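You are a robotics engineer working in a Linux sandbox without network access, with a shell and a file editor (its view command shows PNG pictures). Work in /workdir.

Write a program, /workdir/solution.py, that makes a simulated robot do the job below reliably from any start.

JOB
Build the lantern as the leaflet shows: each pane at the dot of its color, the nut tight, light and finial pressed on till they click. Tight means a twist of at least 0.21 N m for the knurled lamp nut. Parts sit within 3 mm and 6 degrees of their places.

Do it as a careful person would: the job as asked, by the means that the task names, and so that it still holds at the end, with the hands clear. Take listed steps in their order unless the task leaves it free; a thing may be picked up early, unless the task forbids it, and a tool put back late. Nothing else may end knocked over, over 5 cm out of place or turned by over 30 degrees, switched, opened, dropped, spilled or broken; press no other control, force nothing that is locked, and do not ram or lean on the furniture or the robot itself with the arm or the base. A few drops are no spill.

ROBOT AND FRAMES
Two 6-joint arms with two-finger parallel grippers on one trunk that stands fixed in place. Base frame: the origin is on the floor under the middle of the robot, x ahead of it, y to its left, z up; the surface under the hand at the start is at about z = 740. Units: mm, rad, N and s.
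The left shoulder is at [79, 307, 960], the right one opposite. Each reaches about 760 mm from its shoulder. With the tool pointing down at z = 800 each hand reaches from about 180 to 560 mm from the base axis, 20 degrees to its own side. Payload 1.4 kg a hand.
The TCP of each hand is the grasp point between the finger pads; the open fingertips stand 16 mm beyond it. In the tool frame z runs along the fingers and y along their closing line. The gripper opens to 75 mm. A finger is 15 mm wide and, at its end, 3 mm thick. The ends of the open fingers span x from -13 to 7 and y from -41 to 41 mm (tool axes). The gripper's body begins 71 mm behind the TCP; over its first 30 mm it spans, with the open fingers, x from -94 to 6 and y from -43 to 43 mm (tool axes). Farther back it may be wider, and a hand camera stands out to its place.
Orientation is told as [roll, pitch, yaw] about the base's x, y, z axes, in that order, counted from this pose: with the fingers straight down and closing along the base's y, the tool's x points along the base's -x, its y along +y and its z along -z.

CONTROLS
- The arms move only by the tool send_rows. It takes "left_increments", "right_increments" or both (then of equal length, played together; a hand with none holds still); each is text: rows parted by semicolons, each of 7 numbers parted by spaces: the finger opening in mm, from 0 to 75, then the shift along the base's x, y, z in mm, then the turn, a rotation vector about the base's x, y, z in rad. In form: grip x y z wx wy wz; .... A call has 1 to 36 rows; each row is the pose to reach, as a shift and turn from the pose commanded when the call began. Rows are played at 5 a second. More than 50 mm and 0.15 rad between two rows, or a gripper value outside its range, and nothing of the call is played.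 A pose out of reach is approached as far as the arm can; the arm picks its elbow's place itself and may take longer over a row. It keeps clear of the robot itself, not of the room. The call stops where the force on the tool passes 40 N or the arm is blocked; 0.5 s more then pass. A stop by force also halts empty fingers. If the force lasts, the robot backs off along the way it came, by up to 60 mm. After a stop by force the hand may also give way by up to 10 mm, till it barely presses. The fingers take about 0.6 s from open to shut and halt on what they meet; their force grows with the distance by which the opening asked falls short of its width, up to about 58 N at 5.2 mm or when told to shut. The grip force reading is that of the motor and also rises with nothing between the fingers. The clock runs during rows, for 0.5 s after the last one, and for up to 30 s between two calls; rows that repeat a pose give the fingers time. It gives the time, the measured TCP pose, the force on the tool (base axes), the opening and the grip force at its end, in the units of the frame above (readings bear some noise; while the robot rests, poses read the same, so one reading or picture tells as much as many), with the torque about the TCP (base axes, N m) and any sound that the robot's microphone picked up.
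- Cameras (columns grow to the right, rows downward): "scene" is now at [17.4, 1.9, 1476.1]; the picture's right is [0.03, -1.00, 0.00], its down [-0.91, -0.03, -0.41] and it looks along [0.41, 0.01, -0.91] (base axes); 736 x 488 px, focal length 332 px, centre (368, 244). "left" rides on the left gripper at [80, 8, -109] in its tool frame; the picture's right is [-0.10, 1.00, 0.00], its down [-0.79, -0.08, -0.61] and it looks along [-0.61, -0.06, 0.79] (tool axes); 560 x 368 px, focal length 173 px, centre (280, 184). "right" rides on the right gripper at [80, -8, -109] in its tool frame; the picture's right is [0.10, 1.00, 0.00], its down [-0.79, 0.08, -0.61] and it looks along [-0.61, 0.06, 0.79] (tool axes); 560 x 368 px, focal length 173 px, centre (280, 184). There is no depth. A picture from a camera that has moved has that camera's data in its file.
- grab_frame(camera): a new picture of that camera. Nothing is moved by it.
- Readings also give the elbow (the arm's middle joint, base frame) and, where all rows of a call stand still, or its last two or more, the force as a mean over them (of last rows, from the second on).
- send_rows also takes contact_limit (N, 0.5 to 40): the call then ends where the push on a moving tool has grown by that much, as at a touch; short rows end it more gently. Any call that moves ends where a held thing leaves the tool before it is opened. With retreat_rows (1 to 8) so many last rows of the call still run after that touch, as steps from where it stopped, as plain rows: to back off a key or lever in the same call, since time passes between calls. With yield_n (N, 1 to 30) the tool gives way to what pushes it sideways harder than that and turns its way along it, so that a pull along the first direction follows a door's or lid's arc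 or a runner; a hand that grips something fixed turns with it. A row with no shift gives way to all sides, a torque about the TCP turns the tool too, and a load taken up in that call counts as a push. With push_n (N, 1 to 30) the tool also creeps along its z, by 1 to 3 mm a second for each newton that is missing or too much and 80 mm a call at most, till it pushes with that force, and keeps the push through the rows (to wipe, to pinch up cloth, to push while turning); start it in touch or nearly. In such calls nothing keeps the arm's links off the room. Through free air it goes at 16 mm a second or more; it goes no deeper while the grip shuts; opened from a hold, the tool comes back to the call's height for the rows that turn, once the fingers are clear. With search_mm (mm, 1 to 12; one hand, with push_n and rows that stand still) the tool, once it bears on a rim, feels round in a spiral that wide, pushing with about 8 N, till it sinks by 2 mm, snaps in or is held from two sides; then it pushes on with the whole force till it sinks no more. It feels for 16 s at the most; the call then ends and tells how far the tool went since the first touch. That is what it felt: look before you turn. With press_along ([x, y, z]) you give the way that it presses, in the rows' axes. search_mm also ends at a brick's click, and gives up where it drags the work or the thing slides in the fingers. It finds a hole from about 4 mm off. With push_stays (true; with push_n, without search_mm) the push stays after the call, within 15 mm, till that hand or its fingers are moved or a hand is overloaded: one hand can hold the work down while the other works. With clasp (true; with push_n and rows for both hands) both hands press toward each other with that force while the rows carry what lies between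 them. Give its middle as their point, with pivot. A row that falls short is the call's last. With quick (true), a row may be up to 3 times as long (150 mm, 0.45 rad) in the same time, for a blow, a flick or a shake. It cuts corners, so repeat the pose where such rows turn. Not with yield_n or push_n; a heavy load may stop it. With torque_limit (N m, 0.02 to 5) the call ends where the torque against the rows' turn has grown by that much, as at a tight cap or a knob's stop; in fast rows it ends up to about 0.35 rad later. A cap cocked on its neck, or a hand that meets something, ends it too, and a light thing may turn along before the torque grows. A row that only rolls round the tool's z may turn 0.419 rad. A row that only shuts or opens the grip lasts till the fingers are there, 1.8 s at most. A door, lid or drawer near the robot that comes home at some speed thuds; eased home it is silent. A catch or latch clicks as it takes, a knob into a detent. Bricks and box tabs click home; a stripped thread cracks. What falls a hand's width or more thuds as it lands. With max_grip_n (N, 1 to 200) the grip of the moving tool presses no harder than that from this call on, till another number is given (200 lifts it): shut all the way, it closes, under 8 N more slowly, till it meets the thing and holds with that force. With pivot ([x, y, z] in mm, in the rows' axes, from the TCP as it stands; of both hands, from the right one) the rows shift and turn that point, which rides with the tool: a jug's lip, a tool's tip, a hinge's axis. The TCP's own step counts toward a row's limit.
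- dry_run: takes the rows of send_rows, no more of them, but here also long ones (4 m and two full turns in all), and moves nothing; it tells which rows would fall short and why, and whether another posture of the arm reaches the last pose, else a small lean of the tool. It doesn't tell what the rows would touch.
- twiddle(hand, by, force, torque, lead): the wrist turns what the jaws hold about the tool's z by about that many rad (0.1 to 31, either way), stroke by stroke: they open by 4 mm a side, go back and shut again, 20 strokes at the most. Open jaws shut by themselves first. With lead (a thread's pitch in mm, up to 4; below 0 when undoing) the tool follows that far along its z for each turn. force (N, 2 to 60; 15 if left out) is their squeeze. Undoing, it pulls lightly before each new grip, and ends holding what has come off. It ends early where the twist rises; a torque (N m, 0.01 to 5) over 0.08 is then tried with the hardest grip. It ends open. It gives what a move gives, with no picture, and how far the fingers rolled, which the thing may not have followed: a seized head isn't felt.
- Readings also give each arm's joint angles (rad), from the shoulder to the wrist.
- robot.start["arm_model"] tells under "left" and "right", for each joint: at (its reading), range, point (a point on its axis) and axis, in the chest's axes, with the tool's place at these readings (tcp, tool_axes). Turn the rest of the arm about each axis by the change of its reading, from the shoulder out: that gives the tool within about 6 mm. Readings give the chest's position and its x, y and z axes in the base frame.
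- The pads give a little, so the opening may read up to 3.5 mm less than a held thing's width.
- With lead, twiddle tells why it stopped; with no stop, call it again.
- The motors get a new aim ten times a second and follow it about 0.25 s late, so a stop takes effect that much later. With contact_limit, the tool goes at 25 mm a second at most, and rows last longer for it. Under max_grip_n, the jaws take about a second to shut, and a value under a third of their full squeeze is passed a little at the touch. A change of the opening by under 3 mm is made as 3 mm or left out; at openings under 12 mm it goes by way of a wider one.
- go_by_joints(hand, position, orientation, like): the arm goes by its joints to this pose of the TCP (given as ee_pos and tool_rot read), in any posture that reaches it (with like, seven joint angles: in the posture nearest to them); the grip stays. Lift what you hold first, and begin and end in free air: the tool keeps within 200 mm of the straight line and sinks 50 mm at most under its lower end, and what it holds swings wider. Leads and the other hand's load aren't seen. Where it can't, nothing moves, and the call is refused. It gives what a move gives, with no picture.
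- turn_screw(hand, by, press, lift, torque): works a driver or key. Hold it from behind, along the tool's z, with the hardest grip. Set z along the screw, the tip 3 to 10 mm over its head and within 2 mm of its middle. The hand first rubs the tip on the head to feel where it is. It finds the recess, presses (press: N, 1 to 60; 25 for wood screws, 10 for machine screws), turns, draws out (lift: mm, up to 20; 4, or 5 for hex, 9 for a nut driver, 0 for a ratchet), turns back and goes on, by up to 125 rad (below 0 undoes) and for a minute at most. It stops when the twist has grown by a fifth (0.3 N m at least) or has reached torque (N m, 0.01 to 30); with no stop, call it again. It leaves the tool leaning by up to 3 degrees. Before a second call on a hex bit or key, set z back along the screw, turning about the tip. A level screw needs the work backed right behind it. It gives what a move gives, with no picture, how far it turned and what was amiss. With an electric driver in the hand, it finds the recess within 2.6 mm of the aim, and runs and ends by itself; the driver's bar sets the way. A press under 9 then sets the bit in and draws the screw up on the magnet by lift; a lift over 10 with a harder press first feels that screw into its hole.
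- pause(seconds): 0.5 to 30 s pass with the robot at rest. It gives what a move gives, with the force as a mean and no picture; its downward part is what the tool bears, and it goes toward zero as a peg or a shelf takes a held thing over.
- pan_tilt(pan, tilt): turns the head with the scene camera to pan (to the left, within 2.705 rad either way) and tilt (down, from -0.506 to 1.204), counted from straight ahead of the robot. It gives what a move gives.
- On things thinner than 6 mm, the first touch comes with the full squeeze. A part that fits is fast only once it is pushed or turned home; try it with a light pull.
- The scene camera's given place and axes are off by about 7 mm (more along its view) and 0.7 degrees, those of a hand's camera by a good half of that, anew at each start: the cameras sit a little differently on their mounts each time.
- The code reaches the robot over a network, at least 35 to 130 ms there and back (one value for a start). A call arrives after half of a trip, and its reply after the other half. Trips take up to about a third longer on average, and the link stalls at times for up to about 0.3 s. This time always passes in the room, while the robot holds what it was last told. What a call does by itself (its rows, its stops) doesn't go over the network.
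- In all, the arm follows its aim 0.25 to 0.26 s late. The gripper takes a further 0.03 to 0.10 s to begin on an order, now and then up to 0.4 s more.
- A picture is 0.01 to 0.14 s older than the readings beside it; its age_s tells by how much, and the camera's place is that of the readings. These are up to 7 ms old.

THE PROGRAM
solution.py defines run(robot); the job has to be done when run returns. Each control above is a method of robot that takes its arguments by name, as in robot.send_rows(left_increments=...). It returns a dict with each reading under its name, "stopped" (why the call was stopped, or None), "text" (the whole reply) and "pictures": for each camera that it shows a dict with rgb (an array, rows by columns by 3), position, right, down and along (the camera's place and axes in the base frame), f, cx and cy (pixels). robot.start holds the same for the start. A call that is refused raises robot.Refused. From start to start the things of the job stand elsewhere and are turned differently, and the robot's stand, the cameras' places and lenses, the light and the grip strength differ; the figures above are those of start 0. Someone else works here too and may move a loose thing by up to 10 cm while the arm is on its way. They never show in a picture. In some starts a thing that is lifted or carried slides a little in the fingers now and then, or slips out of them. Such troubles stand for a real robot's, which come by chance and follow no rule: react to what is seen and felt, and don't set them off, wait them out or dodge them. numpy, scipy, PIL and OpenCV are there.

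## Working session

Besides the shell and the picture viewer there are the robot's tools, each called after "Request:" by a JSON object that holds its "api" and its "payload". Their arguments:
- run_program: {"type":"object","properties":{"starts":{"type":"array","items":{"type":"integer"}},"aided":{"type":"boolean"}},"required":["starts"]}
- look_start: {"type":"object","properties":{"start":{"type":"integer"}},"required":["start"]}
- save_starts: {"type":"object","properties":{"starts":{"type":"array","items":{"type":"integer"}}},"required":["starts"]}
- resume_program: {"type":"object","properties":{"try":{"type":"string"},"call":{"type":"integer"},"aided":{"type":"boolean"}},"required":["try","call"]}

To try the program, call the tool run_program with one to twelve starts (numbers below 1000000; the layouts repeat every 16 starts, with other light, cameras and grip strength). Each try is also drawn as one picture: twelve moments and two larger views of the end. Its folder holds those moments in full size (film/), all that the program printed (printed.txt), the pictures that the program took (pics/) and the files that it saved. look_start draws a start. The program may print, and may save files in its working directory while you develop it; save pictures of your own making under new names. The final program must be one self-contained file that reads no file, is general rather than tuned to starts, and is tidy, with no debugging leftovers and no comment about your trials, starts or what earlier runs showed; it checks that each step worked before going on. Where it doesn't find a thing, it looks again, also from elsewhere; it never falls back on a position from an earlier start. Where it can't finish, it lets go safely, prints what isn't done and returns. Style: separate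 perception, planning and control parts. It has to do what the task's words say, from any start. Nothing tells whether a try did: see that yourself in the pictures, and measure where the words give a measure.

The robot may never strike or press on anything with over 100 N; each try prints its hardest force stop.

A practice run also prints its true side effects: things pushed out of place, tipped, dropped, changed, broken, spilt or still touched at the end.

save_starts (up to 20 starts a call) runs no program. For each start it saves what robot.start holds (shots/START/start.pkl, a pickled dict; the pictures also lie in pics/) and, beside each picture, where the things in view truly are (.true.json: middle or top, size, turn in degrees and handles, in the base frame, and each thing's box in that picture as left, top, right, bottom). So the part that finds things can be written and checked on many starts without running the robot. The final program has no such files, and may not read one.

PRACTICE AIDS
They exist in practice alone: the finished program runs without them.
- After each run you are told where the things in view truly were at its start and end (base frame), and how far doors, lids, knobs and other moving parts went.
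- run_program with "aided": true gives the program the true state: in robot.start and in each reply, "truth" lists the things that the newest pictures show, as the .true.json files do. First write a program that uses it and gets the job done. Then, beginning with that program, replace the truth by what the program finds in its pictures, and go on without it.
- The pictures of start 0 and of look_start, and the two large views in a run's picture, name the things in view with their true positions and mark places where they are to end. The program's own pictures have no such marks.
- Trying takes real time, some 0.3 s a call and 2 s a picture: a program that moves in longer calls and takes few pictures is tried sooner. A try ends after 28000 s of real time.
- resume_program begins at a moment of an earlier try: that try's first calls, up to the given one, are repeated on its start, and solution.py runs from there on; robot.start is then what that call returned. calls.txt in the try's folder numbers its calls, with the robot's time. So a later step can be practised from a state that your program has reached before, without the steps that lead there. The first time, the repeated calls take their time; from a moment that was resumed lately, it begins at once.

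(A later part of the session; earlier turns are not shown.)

```bash
cd /workdir; mkdir -p dev; cat > dev/kin.py <<'EOF'
import numpy as np, cv2
from scipy.spatial.transform import Rotation as Rot
R0=np.diag([-1.,1,-1])
def rotv(w): return cv2.Rodrigues(np.asarray(w,float).reshape(3,1))[0]
def logr(R): return Rot.from_matrix(R).as_rotvec()
def T_of(R,p):
    T=np.eye(4); T[:3,:3]=R; T[:3,3]=p; return T
def inv(T): return T_of(T[:3,:3].T,-T[:3,:3].T@T[:3,3])
def pose(r,h):
    return T_of(Rot.from_euler('xyz',r[h+'_tool_rot']).as_matrix()@R0, r[h+'_ee_pos'])
def ortho(M):
    u,_,v=np.linalg.svd(M); return u@v
def down(p,yaw=0,pitch=0,roll=0):
    return T_of(Rot.from_euler('xyz',[roll,pitch,yaw]).as_matrix()@R0,p)
class Chain:
    def __init__(s,start,h):
        m=start['arm_model'][h]; k=[0,1,3,4,5,6]
        c=np.array(start['chest position'])
        s.at=np.array(m['at'])[k]; s.rng=np.array(m['range'])[k]
        s.pt=np.array(m['point'])[k]+c; s.ax=np.array(m['axis'])[k]; s.ax/=np.linalg.norm(s.ax,axis=1)[:,None]
        s.T0=T_of(ortho(np.array(m['tool_axes']).T),np.array(m['tcp'])+c)
    def fk(s,q,jac=False):
        T=np.eye(4); ax=[];pt=[]
        for i in range(6):
            ax.append(T[:3,:3]@s.ax[i]); pt.append(T[:3,:3]@s.pt[i]+T[:3,3])
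            R=rotv(s.ax[i]*(q[i]-s.at[i])); T=T@T_of(R,s.pt[i]-R@s.pt[i])
        T=T@s.T0
        if not jac: return T
        ax=np.array(ax);pt=np.array(pt)
        return T,np.vstack([np.cross(ax,T[:3,3]-pt).T,ax.T])
    def ik(s,T,q0=None):
        q=np.array(s.at if q0 is None else q0,float); W=np.array([1,1,1,200,200,200.])
        for _ in range(60):
            C,J=s.fk(q,True)
            e=np.r_[T[:3,3]-C[:3,3],logr(T[:3,:3]@C[:3,:3].T)]*W
            if np.linalg.norm(e)<1e-3: return q,True
            J=J*W[:,None]
            d=np.linalg.solve(J.T@J+np.eye(6)*10,J.T@e)
            q=q+d*min(1,0.4/np.abs(d).max())
        return q,False
    def margin(s,q): return np.minimum(q-s.rng[:,0],s.rng[:,1]-q)
EOF
cat > tmp/ws.py <<'EOF'
import sys; sys.path.insert(0,'dev')
from kin import *
import pickle
d=pickle.load(open('shots/5/start.pkl','rb'))
ch=Chain(d,'right')
np.set_printoptions(precision=3,suppress=True,linewidth=200)
print(ch.fk(ch.at)[:3,3],d['right_ee_pos'])
T=ch.fk([0.403, 0.548, 1.058, 1.532, 1.571, 0.41]); print(T[:3,3],'vs 389 -140.5 996')
# max height vs radial distance from joint 1 for tool yaw offsets
for rel in [0,45,90,115]:
  print('rel yaw',rel)
  for r in [120,160,200,250,300,350,400,450,500,525,550,575,600]:
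    ok=[]
    q=None
    for z in range(740,1100,10):
        qq,good=ch.ik(down([60+r,-300,z],np.radians(rel)),q)
        if good: q=qq
        if good and ch.margin(qq).min()>0.0: ok.append(z)
    print('  r',r,(min(ok),max(ok)) if ok else None,end=';')
  print()
EOF
python3 tmp/ws.py
```

```text
[ 237.1 -488.1  963.3] [237.2, -488.2, 963.3]
[ 388.778 -140.628  996.276] vs 389 -140.5 996
rel yaw 0
  r 120 (740, 1010);  r 160 (740, 1020);  r 200 (740, 1030);  r 250 (740, 1030);  r 300 (740, 1020);  r 350 (740, 1000);  r 400 (740, 960);  r 450 (740, 900);  r 500 None;  r 525 None;  r 550 None;  r 575 None;  r 600 None;
rel yaw 45
  r 120 (740, 1000);  r 160 (740, 1020);  r 200 (740, 1030);  r 250 (740, 1030);  r 300 (740, 1020);  r 350 (740, 1000);  r 400 (740, 970);  r 450 (740, 920);  r 500 (740, 780);  r 525 None;  r 550 None;  r 575 None;  r 600 None;
rel yaw 90
  r 120 (740, 990);  r 160 (740, 1010);  r 200 (740, 1020);  r 250 (740, 1030);  r 300 (740, 1030);  r 350 (740, 1020);  r 400 (740, 990);  r 450 (740, 950);  r 500 (740, 890);  r 525 (740, 810);  r 550 None;  r 575 None;  r 600 None;
rel yaw 115
  r 120 (740, 980);  r 160 (740, 1000);  r 200 (740, 1020);  r 250 (740, 1030);  r 300 (740, 1030);  r 350 (740, 1020);  r 400 (740, 1000);  r 450 (740, 970);  r 500 (740, 920);  r 525 (740, 870);  r 550 (740, 770);  r 575 None;  r 600 None;
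```

View /workdir/runs/002_start5/film.png

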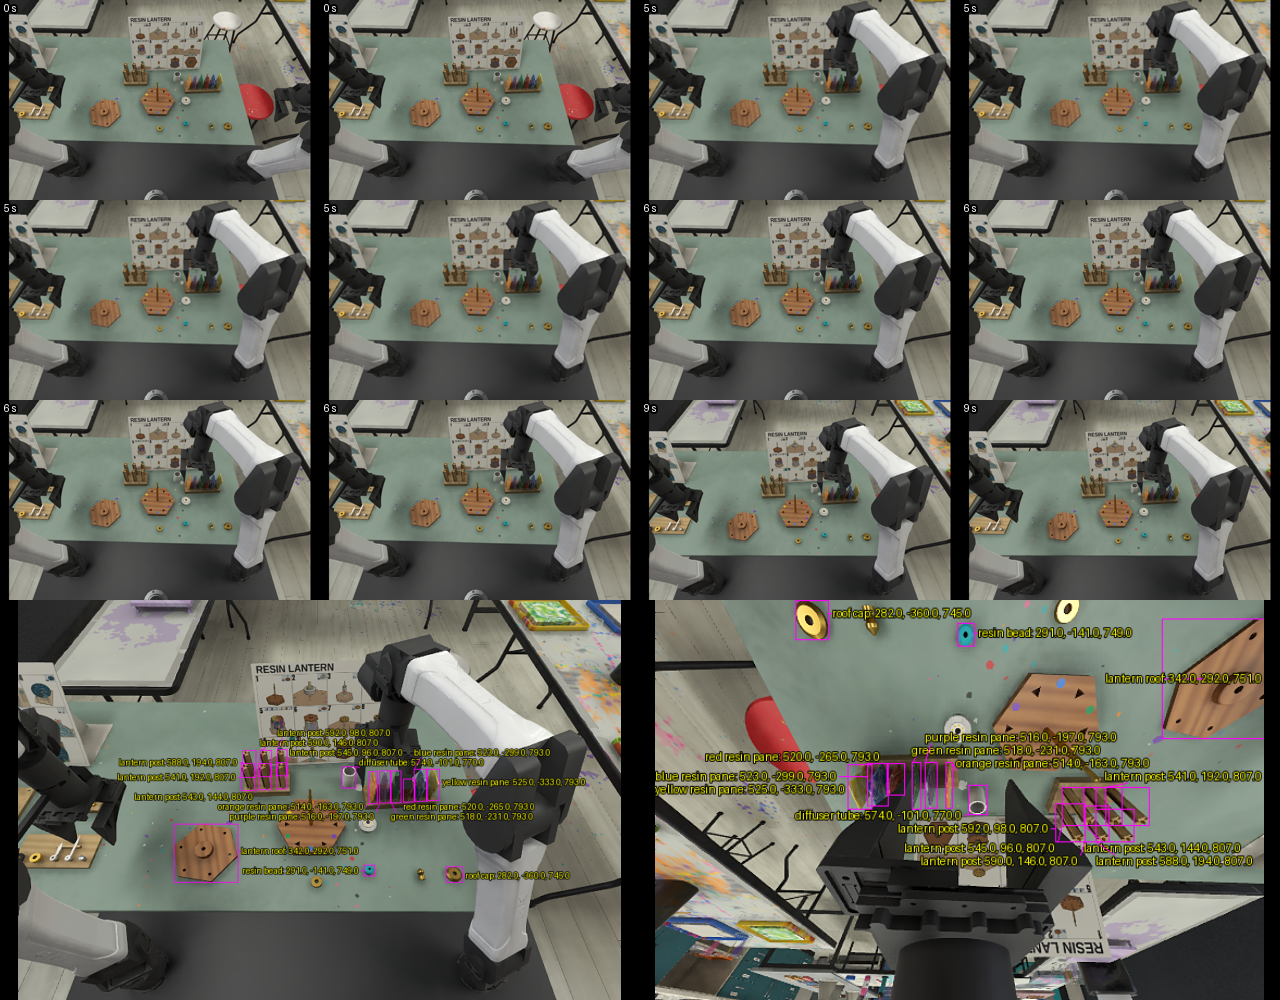

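```bash
cd /workdir; cat > dev/rig.py <<'EOF'
import time, pickle, numpy as np
from kin import *
np.set_printoptions(precision=3,suppress=True,linewidth=200)
def backproject(pic,u,v,z):
    d=np.array(pic['along'])+np.array(pic['right'])*(u-pic['cx'])/pic['f']+np.array(pic['down'])*(v-pic['cy'])/pic['f']
    p=np.array(pic['position']); return p+d*(z-p[2])/d[2]
class Rig:
    def __init__(s,robot,start=None):
        s.robot=robot; s.r=robot.start; s.log=[]; s.n=0
        st=start or robot.start
        s.ch={h:Chain(st,h) for h in ('left','right')}
        s.cmd={h:pose(s.r,h) for h in s.ch}; s.g={h:s.r[h+'_finger_gap'] for h in s.ch}
    def T(s,h): return pose(s.r,h)
    def q(s,h): return np.array(s.r[h+'_joint angles'])[[0,1,3,4,5,6]]
    def send(s,h,poses,g=None,**kw):
        C=s.cmd[h]; g=s.g[h] if g is None else g
        gs=np.broadcast_to(g,len(poses)); s.g[h]=gs[-1]
        txt=';'.join(' '.join('%.5f'%v for v in [gg,*(P[:3,3]-C[:3,3]),*logr(P[:3,:3]@C[:3,:3].T)]) for P,gg in zip(poses,gs))
        s.r=s.robot.send_rows(**{h+'_increments':txt},**kw); s.n+=1
        s.cmd[h]=poses[-1].copy()
        s.log.append(('move',s.n,h,poses[-1].copy(),{k:v for k,v in s.r.items() if k!='pictures'},kw))
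        if s.r['stopped']: print('STOPPED',s.n,s.r['stopped']); s.cmd[h]=s.T(h)
        return s.r
    def line(s,A,B,step=45,astep=0.14,n=None):
        w=logr(B[:3,:3]@A[:3,:3].T); d=B[:3,3]-A[:3,3]
        n=n or int(max(1,np.ceil(np.linalg.norm(d)/step),np.ceil(np.linalg.norm(w)/astep)))
        return [T_of(rotv(w*k/n)@A[:3,:3],A[:3,3]+d*k/n) for k in range(1,n+1)]
    def go(s,h,*Ts,g=None,step=45,hold=0,**kw):
        P=[];A=s.cmd[h]
        for B in Ts: P+=s.line(A,B,step);A=B
        q=s.q(h)
        for p in P:
            q,ok=s.ch[h].ik(p,q)
            if not ok or s.ch[h].margin(q).min()<0: print('unreachable',h,p[:3,3],q,ok); return None
        P+=[P[-1]]*hold
        while P: s.send(h,P[:36],g,**kw); P=P[36:]
        return s.r
    def grab(s,c,tag=''):
        g=s.robot.grab_frame(camera=c); s.n+=1; p=g['pictures'][c]
        s.log.append(('pic',s.n,c,tag,{k:v for k,v in s.r.items() if k!='pictures'},p,g.get('truth')))
        print('pic',s.n,c,tag)
        return p
    def other(s,name,**kw):
        r=getattr(s.robot,name)(**kw); s.n+=1
        if 'clock' in r: s.r=r
        s.log.append((name,s.n,kw,{k:v for k,v in r.items() if k!='pictures'}))
        return r
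    def save(s): pickle.dump(s.log,open('log.pkl','wb'))
    def aim(s,h,p,pitch=0,rel=0):
        """tool at p, tilted outward by pitch (deg), turned rel (deg) from radial"""
        y0=300 if h=='left' else -300
        az=np.arctan2(p[1]-y0,p[0]-60)
        return down(p,az+np.radians(rel),-np.radians(pitch))
    def over(s,h,p,back,z,pitch=0,rel=0):
        """tool placed so that its TCP is 'back' mm beyond p along its heading"""
        T=s.aim(h,[p[0],p[1],z],pitch,rel); hd=np.cross(T[:3,1],[0,0,1])
        T[:3,3]+=hd*back; return T
EOF
cat > solution.py <<'EOF'
import sys; sys.path.insert(0,'/workdir/dev')
from rig import *
def run(robot):
    t0=time.time(); print('t0',t0)
    R=Rig(robot); sc=robot.start['pictures']['scene']
    try:
        if abs(sc['f']-362.7)<0.2: survey(R,sc)
        else: friction(R)
    finally:
        R.save(); print('t1',time.time(),time.time()-t0,R.r['clock'])
def friction(R):
    h='right'
    rng=np.random.default_rng(0)
    A=R.aim(h,[400,-230,960],20)
    R.go(h,A)
    for k in range(3): R.send(h,[A]); 
    for ax in range(3):
        for d in [1,2,3,5,8,12,10,8,6,4,2,0,-3,-6,0]:
            B=A.copy(); B[ax,3]+=d; R.send(h,[B])
    for k in range(25):
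        B=A.copy(); B[:3,3]+=rng.normal(size=3)*[15,15,10]; B[:3,:3]=rotv(rng.normal(size=3)*0.05)@A[:3,:3]
        R.go(h,B)
        if k%5==0: R.other('pause',seconds=1)
def survey(R,sc):
    base=backproject(sc,363,247,758); light=backproject(sc,432,245,750); nut=backproject(sc,368,313,746); fin=backproject(sc,494,309,748)
    print(base,light,nut,fin)
    h='right'
    def look(T,tag,g=None,cams=None):
        if R.go(h,T,g=g,hold=1) is not None:
            for c in cams or [h]: R.grab(c,tag)
    look(R.aim(h,[300,-360,900]),'start')
    for nm,p in [('cap',[282,-360]),('fin',fin),('bead',[291,-141]),('nut',nut)]:
        look(R.over(h,p,55,785,0),nm+' top')
        look(R.over(h,p,-5,790,25),nm+' side')
    look(R.aim(h,[300,-110,850],10),'x')
    look(R.over(h,light,-10,790,15),'light side')
    look(R.over(h,light,25,820,0),'light top')
    look(R.aim(h,[380,-130,900],15),'x')
    look(R.aim(h,[440,-240,900],15,-5),'panes')
    look(R.aim(h,[450,-240,850],25,-5),'panes')
    look(R.aim(h,[510,-240,890],10,-5),'panes top')
    look(R.aim(h,[520,-130,900],20,0),'tube')
    look(R.aim(h,[530,-120,840],20,0),'tube')
    look(R.aim(h,[500,-130,990],35,0),'x')
    look(R.aim(h,[580,-60,1000],50,-20),'leaflet',cams=['right','scene'])
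    look(R.aim(h,[580,-160,1000],50,-20),'leaflet')
    look(R.aim(h,[400,-160,1000],25,0),'x')
    look(R.aim(h,[390,-30,975],20,0),'rod',cams=['right','scene'])
    look(R.aim(h,[370,-50,940],25,0),'rod')
    look(R.aim(h,[340,-70,850],10,0),'base')
    look(R.aim(h,[330,-70,820],0,0),'base')
    look(R.aim(h,[300,-250,960],0,0),'shut',g=0)
    look(R.aim(h,[300,-250,960],0,0),'g20',g=20)
    look(R.aim(h,[300,-250,960],0,0),'g40',g=40)
    h='left'
    look(R.over(h,[342,292],40,860,0),'roof')
    look(R.over(h,[342,292],0,800,20),'roof')
    look(R.aim(h,[400,230,920],20),'posts')
    look(R.aim(h,[490,205,900],25),'posts')
    look(R.aim(h,[490,205,840],25),'posts')
    look(R.aim(h,[490,205,910],20),'posts')
    look(R.aim(h,[560,160,910],15),'posts top')
    look(R.aim(h,[420,200,960],20),'x')
    look(R.aim(h,[350,100,900],10),'base')
    look(R.aim(h,[350,80,830],5),'base')
    look(R.aim(h,[330,200,960],10),'x')
    # the left camera looks at the right gripper
    R.go('right',R.aim('right',[330,-60,960],20,0))
    look(down([300,130,1000],np.radians(-80),np.radians(-45)),'gripper')
    R.grab('right','gripper L'); R.grab('scene','both')
EOF
```

```text
(no output)
```

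Request:
{"api": "run_program", "payload": {"starts": [5,3], "aided": true}}

```text
start 5: the program ran to its end; ended at 64 s after 85 calls; force stops 0; side effects: none; picture: runs/003_start5/film.png
truly, at the start (base frame, mm): diffuser tube middle [574.0, -101.0, 770.0], turned -59.0 degrees; lantern post middle [541.0, 192.0, 807.0], turned -88.0 degrees; lantern post middle [543.0, 144.0, 807.0], turned -88.0 degrees; lantern post middle [545.0, 96.0, 807.0], turned -88.0 degrees; lantern post middle [588.0, 194.0, 807.0], turned -88.0 degrees; lantern post middle [590.0, 146.0, 807.0], turned -88.0 degrees; lantern post middle [592.0, 98.0, 807.0], turned -88.0 degrees; red resin pane middle [520.0, -265.0, 793.0], turned 4.0 degrees; orange resin pane middle [514.0, -163.0, 793.0], turned 4.0 degrees; yellow resin pane middle [525.0, -333.0, 793.0], turned 4.0 degrees; green resin pane middle [518.0, -231.0, 793.0], turned 4.0 degrees; blue resin pane middle [523.0, -299.0, 793.0], turned 4.0 degrees; purple resin pane middle [516.0, -197.0, 793.0], turned 4.0 degrees; lantern roof middle [342.0, 292.0, 751.0], turned 21.0 degrees; roof cap middle [282.0, -360.0, 745.0], turned -90.0 degrees; resin bead middle [291.0, -141.0, 749.0], turned -10.0 degrees
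truly, at the end (base frame, mm): diffuser tube middle [574.0, -101.0, 770.0], turned -59.0 degrees; lantern post middle [541.0, 192.0, 807.0], turned -88.0 degrees; lantern post middle [543.0, 144.0, 807.0], turned -88.0 degrees; lantern post middle [545.0, 96.0, 807.0], turned -88.0 degrees; lantern post middle [588.0, 194.0, 807.0], turned -88.0 degrees; lantern post middle [590.0, 146.0, 807.0], turned -88.0 degrees; lantern post middle [592.0, 98.0, 807.0], turned -88.0 degrees; red resin pane middle [519.0, -264.0, 793.0], turned 3.0 degrees; orange resin pane middle [526.0, -162.0, 788.0], turned 3.0 degrees; yellow resin pane middle [522.0, -332.0, 793.0], turned 3.0 degrees; green resin pane middle [517.0, -231.0, 793.0], turned 3.0 degrees; blue resin pane middle [520.0, -298.0, 793.0], turned 3.0 degrees; purple resin pane middle [515.0, -197.0, 793.0], turned 3.0 degrees; lantern roof middle [342.0, 292.0, 751.0], turned 21.0 degrees; roof cap middle [282.0, -360.0, 745.0], turned -90.0 degrees; resin bead middle [291.0, -141.0, 749.0], turned -10.0 degrees
t0 1798360531.0648236
[409.444  22.525 758.   ] [ 422.826 -135.196  750.   ] [259.665   7.533 746.   ] [ 274.2   -256.384  748.   ]
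pic 2 right start
pic 4 right cap top
pic 6 right cap side
pic 8 right fin top
pic 10 right fin side
pic 12 right bead top
pic 14 right bead side
pic 16 right nut top
pic 18 right nut side
pic 20 right x
pic 22 right light side
pic 24 right light top
pic 26 right x
pic 28 right panes
pic 30 right panes
pic 32 right panes top
pic 34 right tube
pic 36 right tube
pic 38 right x
pic 40 right leaflet
pic 41 scene leaflet
pic 43 right leaflet
pic 45 right x
pic 47 right rod
pic 48 scene rod
pic 50 right rod
pic 52 right base
pic 54 right base
pic 56 right shut
pic 58 right g20
pic 60 right g40
pic 62 left roof
pic 64 left roof
pic 66 left posts
pic 68 left posts
pic 70 left posts
pic 72 left posts
unreachable left [560. 160. 910.] [ 0.273  1.21   0.194  1.475  1.571 -0.   ] False
pic 74 left x
pic 76 left base
pic 78 left base
pic 80 left x
pic 83 left gripper
pic 84 right gripper L
pic 85 scene both
t1 1798360643.6278932 112.56307029724121 64.2

start 3: the program crashed; ended at 0 s after 1 calls; force stops 0; side effects: none; picture: runs/003_start3/film.png
truly, at the start (base frame, mm): diffuser tube middle [256.0, 72.0, 770.0], turned 62.0 degrees; lantern post middle [456.0, 362.0, 807.0], turned -78.0 degrees; lantern post middle [466.0, 316.0, 807.0], turned -78.0 degrees; lantern post middle [476.0, 269.0, 807.0], turned -78.0 degrees; lantern post middle [503.0, 373.0, 807.0], turned -78.0 degrees; lantern post middle [513.0, 326.0, 807.0], turned -78.0 degrees; lantern post middle [523.0, 279.0, 807.0], turned -78.0 degrees; red resin pane middle [533.0, -238.0, 793.0], turned 20.0 degrees; orange resin pane middle [498.0, -142.0, 793.0], turned 20.0 degrees; yellow resin pane middle [555.0, -303.0, 793.0], turned 20.0 degrees; green resin pane middle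 [521.0, -206.0, 793.0], turned 20.0 degrees; blue resin pane middle [544.0, -270.0, 793.0], turned 20.0 degrees; purple resin pane middle [510.0, -174.0, 793.0], turned 20.0 degrees; lantern roof middle [307.0, 418.0, 751.0], turned 118.0 degrees; roof cap middle [329.0, -203.0, 745.0], turned 118.0 degrees; resin bead middle [264.0, 162.0, 749.0], turned -143.0 degrees
truly, at the end (base frame, mm): diffuser tube middle [256.0, 72.0, 770.0], turned 62.0 degrees; lantern post middle [456.0, 362.0, 807.0], turned -78.0 degrees; lantern post middle [466.0, 316.0, 807.0], turned -78.0 degrees; lantern post middle [476.0, 269.0, 807.0], turned -78.0 degrees; lantern post middle [503.0, 373.0, 807.0], turned -78.0 degrees; lantern post middle [513.0, 326.0, 807.0], turned -78.0 degrees; lantern post middle [523.0, 279.0, 807.0], turned -78.0 degrees; red resin pane middle [533.0, -238.0, 793.0], turned 20.0 degrees; orange resin pane middle [498.0, -142.0, 793.0], turned 20.0 degrees; yellow resin pane middle [555.0, -303.0, 793.0], turned 20.0 degrees; green resin pane middle [521.0, -206.0, 793.0], turned 20.0 degrees; blue resin pane middle [544.0, -270.0, 793.0], turned 20.0 degrees; purple resin pane middle [510.0, -174.0, 793.0], turned 20.0 degrees; lantern roof middle [307.0, 418.0, 751.0], turned 118.0 degrees; roof cap middle [329.0, -203.0, 745.0], turned 118.0 degrees; resin bead middle [264.0, 162.0, 749.0], turned -143.0 degrees
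t0 1798360531.0602324
t1 1798360531.1032538 0.04302215576171875 0.0
Traceback (most recent call last):
  File "solution.py", line 8, in run
    else: friction(R)
          ~~~~~~~~^^^
  File "solution.py", line 15, in friction
    R.go(h,A)
    ~~~~^^^^^
  File "/workdir/dev/rig.py", line 36, in go
    while P: s.send(h,P[:36],g,**kw); P=P[36:]
             ~~~~~~^^^^^^^^^^^^^^^^^
  File "/workdir/dev/rig.py", line 19, in send
    s.r=s.robot.send_rows(**{h+'_increments':txt},**kw); s.n+=1
        ~~~~~~~~~~~~~~~~~^^^^^^^^^^^^^^^^^^^^^^^^^^^^^^
Refused: 75.1 is not a number from 0 to 75
```

```bash
cd /workdir; cat > dev/mont.py <<'EOF'
import sys,glob,cv2,numpy as np
# mont.py out run cols scale x0,y0,x1,y1 n1 n2 ...   (pictures are shown turned upright)
out,run,cols,sc,box=sys.argv[1:6]; cols=int(cols); sc=float(sc)
T=[]
for n in sys.argv[6:]:
    b=box
    if ':' in n: n,b=n.split(':')
    f=sorted(glob.glob(f'/workdir/runs/{run}*/pics/{int(n):03d}_*.png'))[0]
    im=cv2.imread(f)
    if b!='-':
        x0,y0,x1,y1=map(int,b.split(',')); im=im[y0:y1,x0:x1]
    im=cv2.resize(im,None,fx=sc,fy=sc,interpolation=cv2.INTER_CUBIC)
    cv2.putText(im,n,(3,16),0,0.6,(0,255,255),2); T.append(im)
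h=max(t.shape[0] for t in T); w=max(t.shape[1] for t in T); rows=-(-len(T)//cols)
W=np.zeros((h*rows,w*cols,3),np.uint8)
for i,t in enumerate(T): W[i//cols*h:i//cols*h+t.shape[0],i%cols*w:i%cols*w+t.shape[1]]=t
cv2.imwrite('/workdir/tmp/'+out+'.png',W)
EOF
sed -i 's/(pictures are shown turned upright)//' dev/mont.py
python3 dev/mont.py a 003_start5 3 1 - 4 6 8 10 12 14 16 18 22 24 28 30
python3 dev/mont.py b 003_start5 3 1 - 32 34 36 40 43 47 50 52 54 56 58 60
```

```text
Traceback (most recent call last):
  File "/workdir/dev/mont.py", line 8, in <module>
    f=sorted(glob.glob(f'/workdir/runs/{run}*/pics/{int(n):03d}_*.png'))[0]
      ~~~~~~~~~~~~~~~~~~~~~~~~~~~~~~~~~~~~~~~~~~~~~~~~~~~~~~~~~~~~~~~~~~^^^
IndexError: list index out of range
Traceback (most recent call last):
  File "/workdir/dev/mont.py", line 8, in <module>
    f=sorted(glob.glob(f'/workdir/runs/{run}*/pics/{int(n):03d}_*.png'))[0]
      ~~~~~~~~~~~~~~~~~~~~~~~~~~~~~~~~~~~~~~~~~~~~~~~~~~~~~~~~~~~~~~~~~~^^^
IndexError: list index out of range
```

View /workdir/tmp/a.png

```text
The path /workdir/tmp/a.png does not exist. Please provide a valid path.
```

View /workdir/tmp/b.png

```text
The path /workdir/tmp/b.png does not exist. Please provide a valid path.
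```

```bash
cd /workdir; ls runs/003_start5 runs/003_start5/pics | tr '\n' ' '; head -5 runs/003_start5/calls.txt; df -h /workdir | tail -1; du -sh runs/*
```

```text
runs/003_start5: calls.txt film film.png log.pkl pics printed.txt solution.py  runs/003_start5/pics: 000_left.json 000_left.png 000_right.json 000_right.png 000_scene.json 000_scene.png 002_right.json 002_right.png 004_right.json 004_right.png 006_right.json 006_right.png 009_right.json 009_right.png 011_right.json 011_right.png 013_right.json 013_right.png 016_right.json 016_right.png 018_right.json 018_right.png 020_right.json 020_right.png 023_right.json 023_right.png 025_right.json 025_right.png 027_right.json 027_right.png 029_right.json 029_right.png 032_right.json 032_right.png 034_right.json 034_right.png 036_right.json 036_right.png 038_right.json 038_right.png 041_right.json 041_right.png 043_right.json 043_right.png 045_right.json 045_right.png 046_scene.json 046_scene.png 048_right.json 048_right.png 050_right.json 050_right.png 052_right.json 052_right.png 053_scene.json 053_scene.png 055_right.json 055_right.png 057_right.json 057_right.png 059_right.json 059_right.png 062_right.json 062_right.png 064_right.json 064_right.png 066_right.json 066_right.png 068_left.json 068_left.png 071_left.json 071_left.png 073_left.json 073_left.png 075_left.json 075_left.png 077_left.json 077_left.png 080_left.json 080_left.png 082_left.json 082_left.png 084_left.json 084_left.png 086_left.json 086_left.png 089_left.json 089_left.png 092_left.json 092_left.png 093_right.json 093_right.png 094_scene.json 094_scene.png 1 1.6 s send_rows
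2 1.7 s grab_frame
3 3.1 s send_rows
4 3.2 s grab_frame
5 4.7 s send_rows
/dev/vda        252G  1.5G   80G   2% /
7.3M	runs/002_start5
5.2M	runs/003_start3
48M	runs/003_start5
```

```bash
cd /workdir; cat > dev/mont.py <<'EOF'
import sys,glob,cv2,numpy as np,pickle
# mont.py out run cols scale x0,y0,x1,y1 n1 n2 ...
out,run,cols,sc,box=sys.argv[1:6]; cols=int(cols); sc=float(sc)
L={e[1]:e for e in pickle.load(open(glob.glob(f'/workdir/runs/{run}*/log.pkl')[0],'rb')) if e[0]=='pic'}
T=[]
for n in sys.argv[6:]:
    b=box
    if ':' in n: n,b=n.split(':')
    im=L[int(n)][5]['rgb'][:,:,::-1].copy()
    if b!='-':
        x0,y0,x1,y1=map(int,b.split(',')); im=im[y0:y1,x0:x1]
    im=cv2.resize(im,None,fx=sc,fy=sc,interpolation=cv2.INTER_CUBIC)
    cv2.putText(im,n,(3,16),0,0.6,(0,255,255),2); T.append(im)
h=max(t.shape[0] for t in T); w=max(t.shape[1] for t in T); rows=-(-len(T)//cols)
W=np.zeros((h*rows,w*cols,3),np.uint8)
for i,t in enumerate(T): W[i//cols*h:i//cols*h+t.shape[0],i%cols*w:i%cols*w+t.shape[1]]=t
cv2.imwrite('/workdir/tmp/'+out+'.png',W)
EOF
python3 dev/mont.py a 003_start5 3 1 - 4 6 8 10 12 14 16 18 22 24 28 30
python3 dev/mont.py b 003_start5 3 1 - 32 34 36 40 43 47 50 52 54 56 58 60
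```

```text
(no output)
```

View /workdir/tmp/a.png

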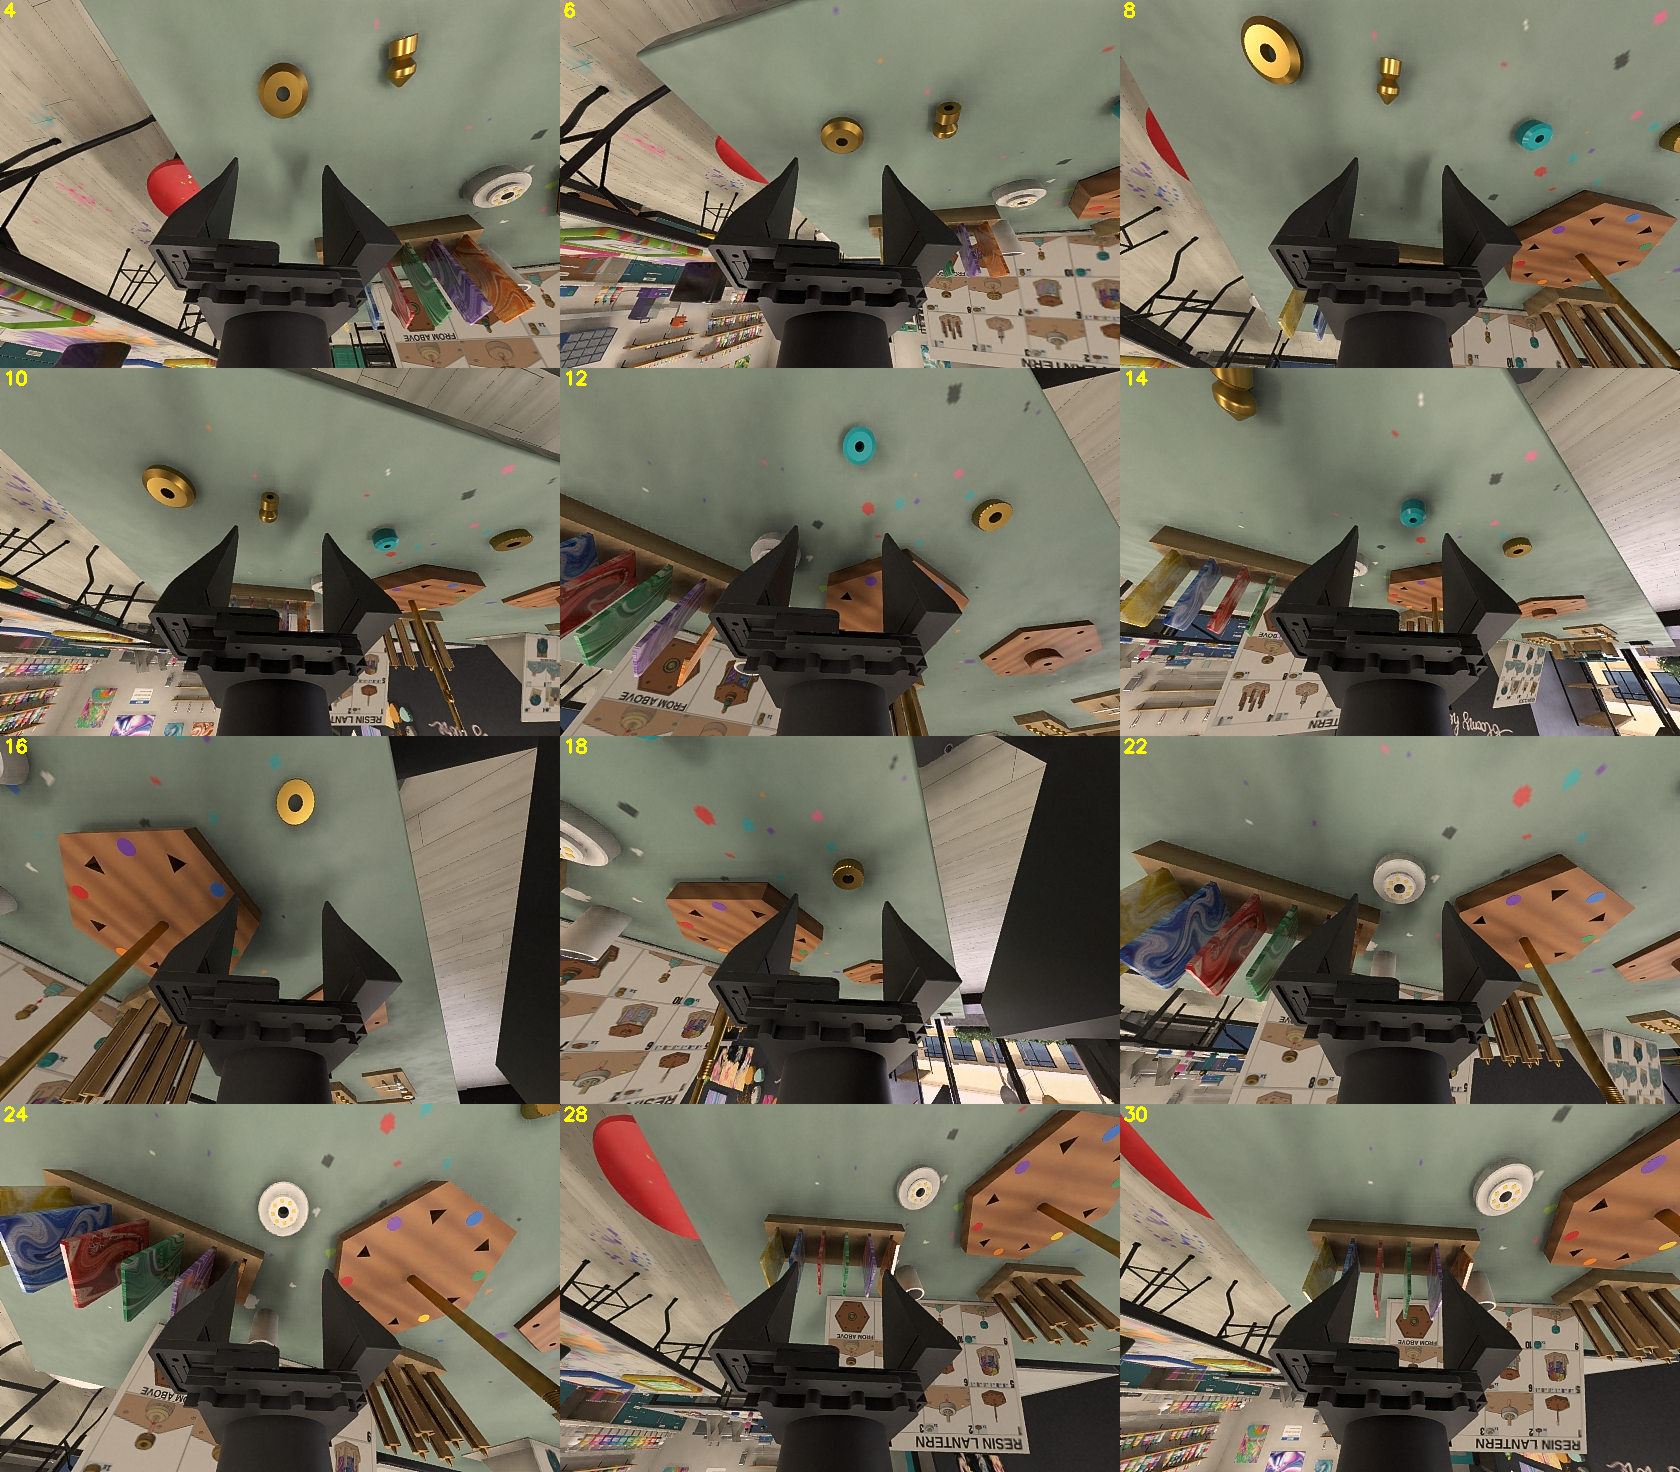

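View /workdir/tmp/b.png

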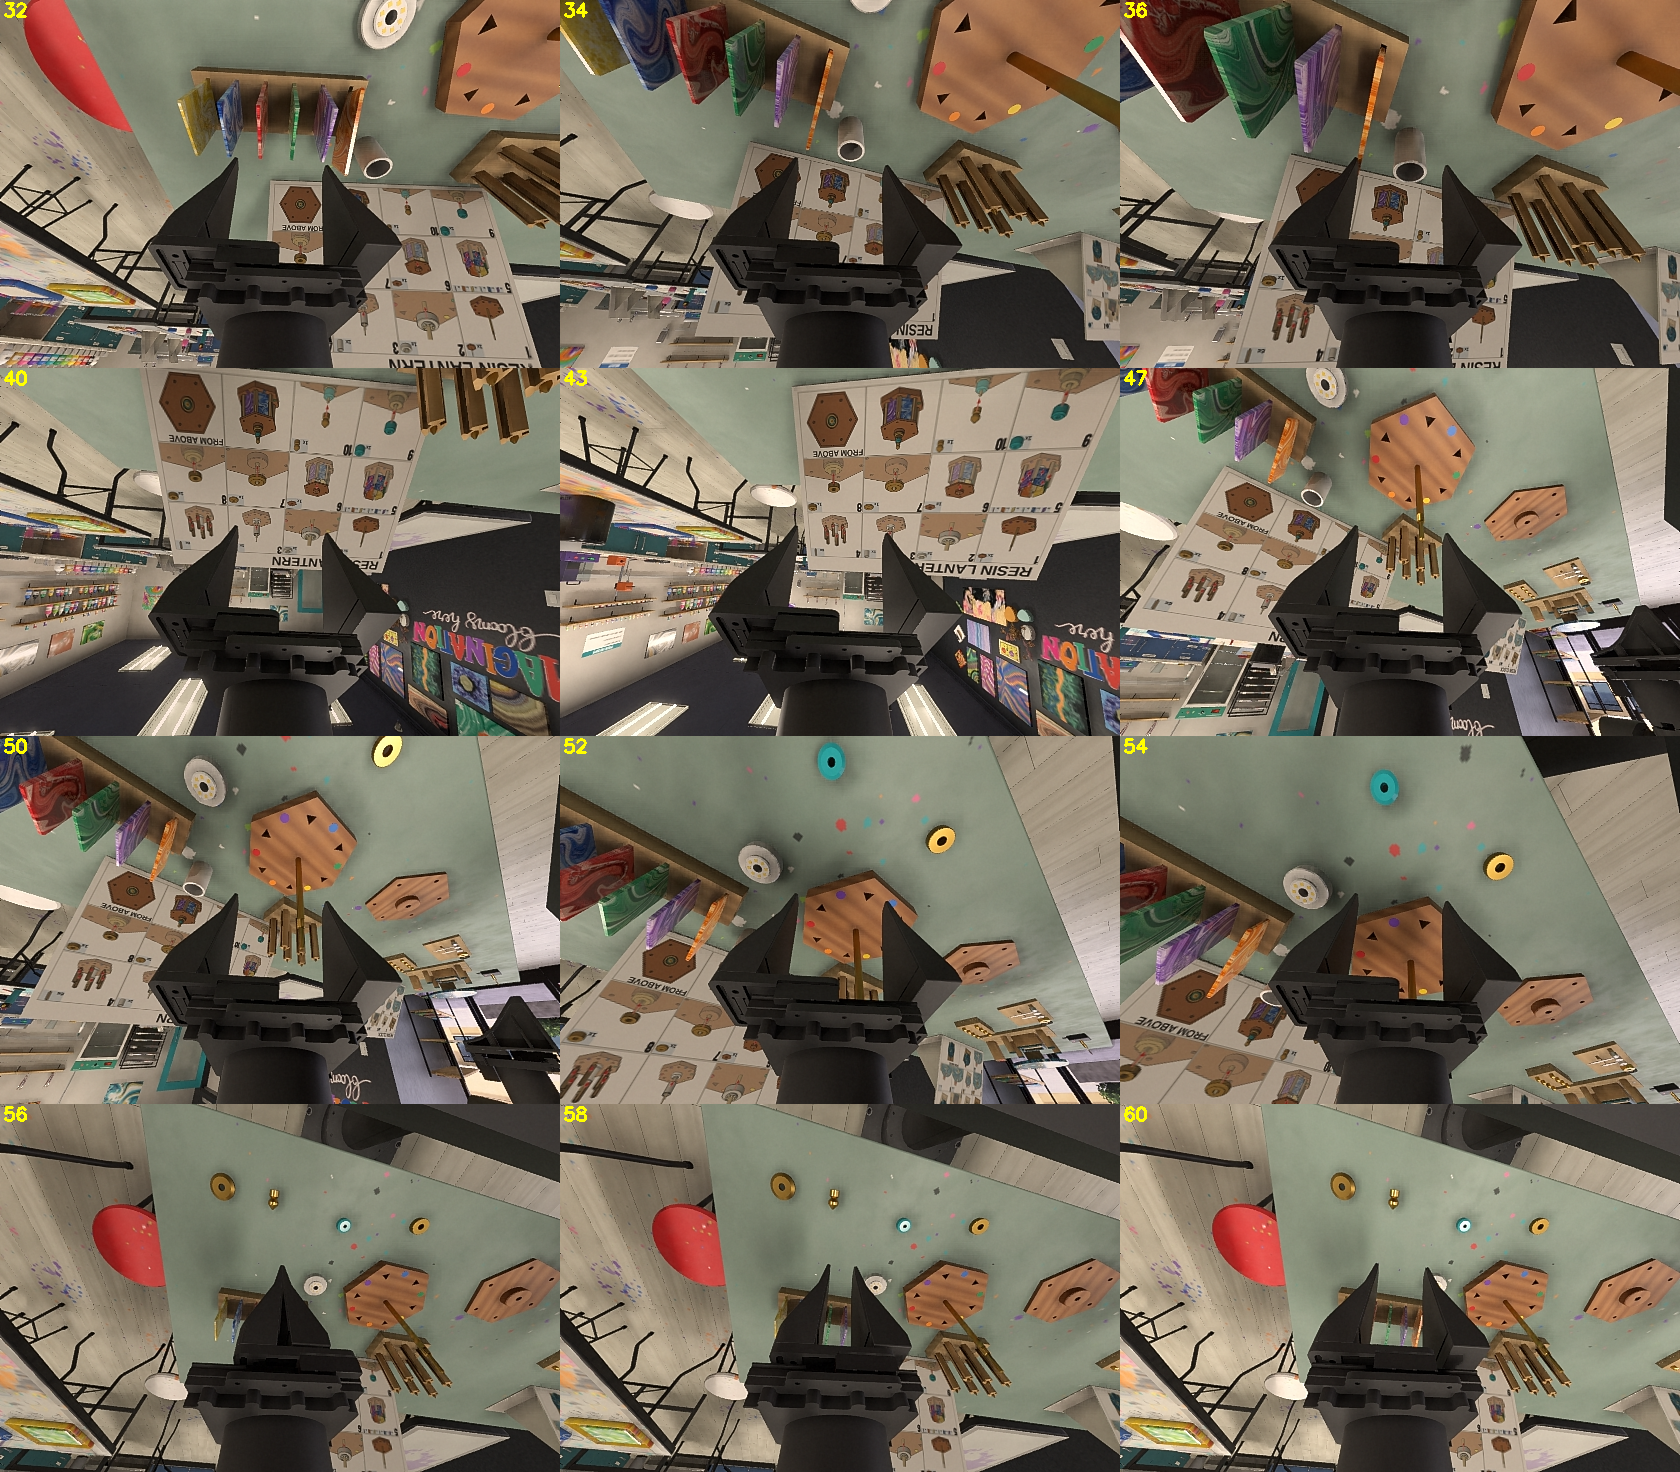

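```bash
cd /workdir; python3 dev/mont.py a 003_start5 3 1 - 62 64 66 68 70 72 76 78 83
python3 dev/mont.py b 003_start5 4 4 - 4:235,45,335,135 6:235,90,335,180 8:220,35,320,125 10:220,90,320,180 12:250,35,350,125 14:245,100,345,190 16:245,20,345,110 18:240,95,340,185 22:230,100,330,190 24:235,60,335,150 36:240,110,340,200 14:60,0,160,90 4:350,15,450,105 6:340,80,440,170 18:0,60,100,150 4:455,145,555,235
```

```text
(no output)
```

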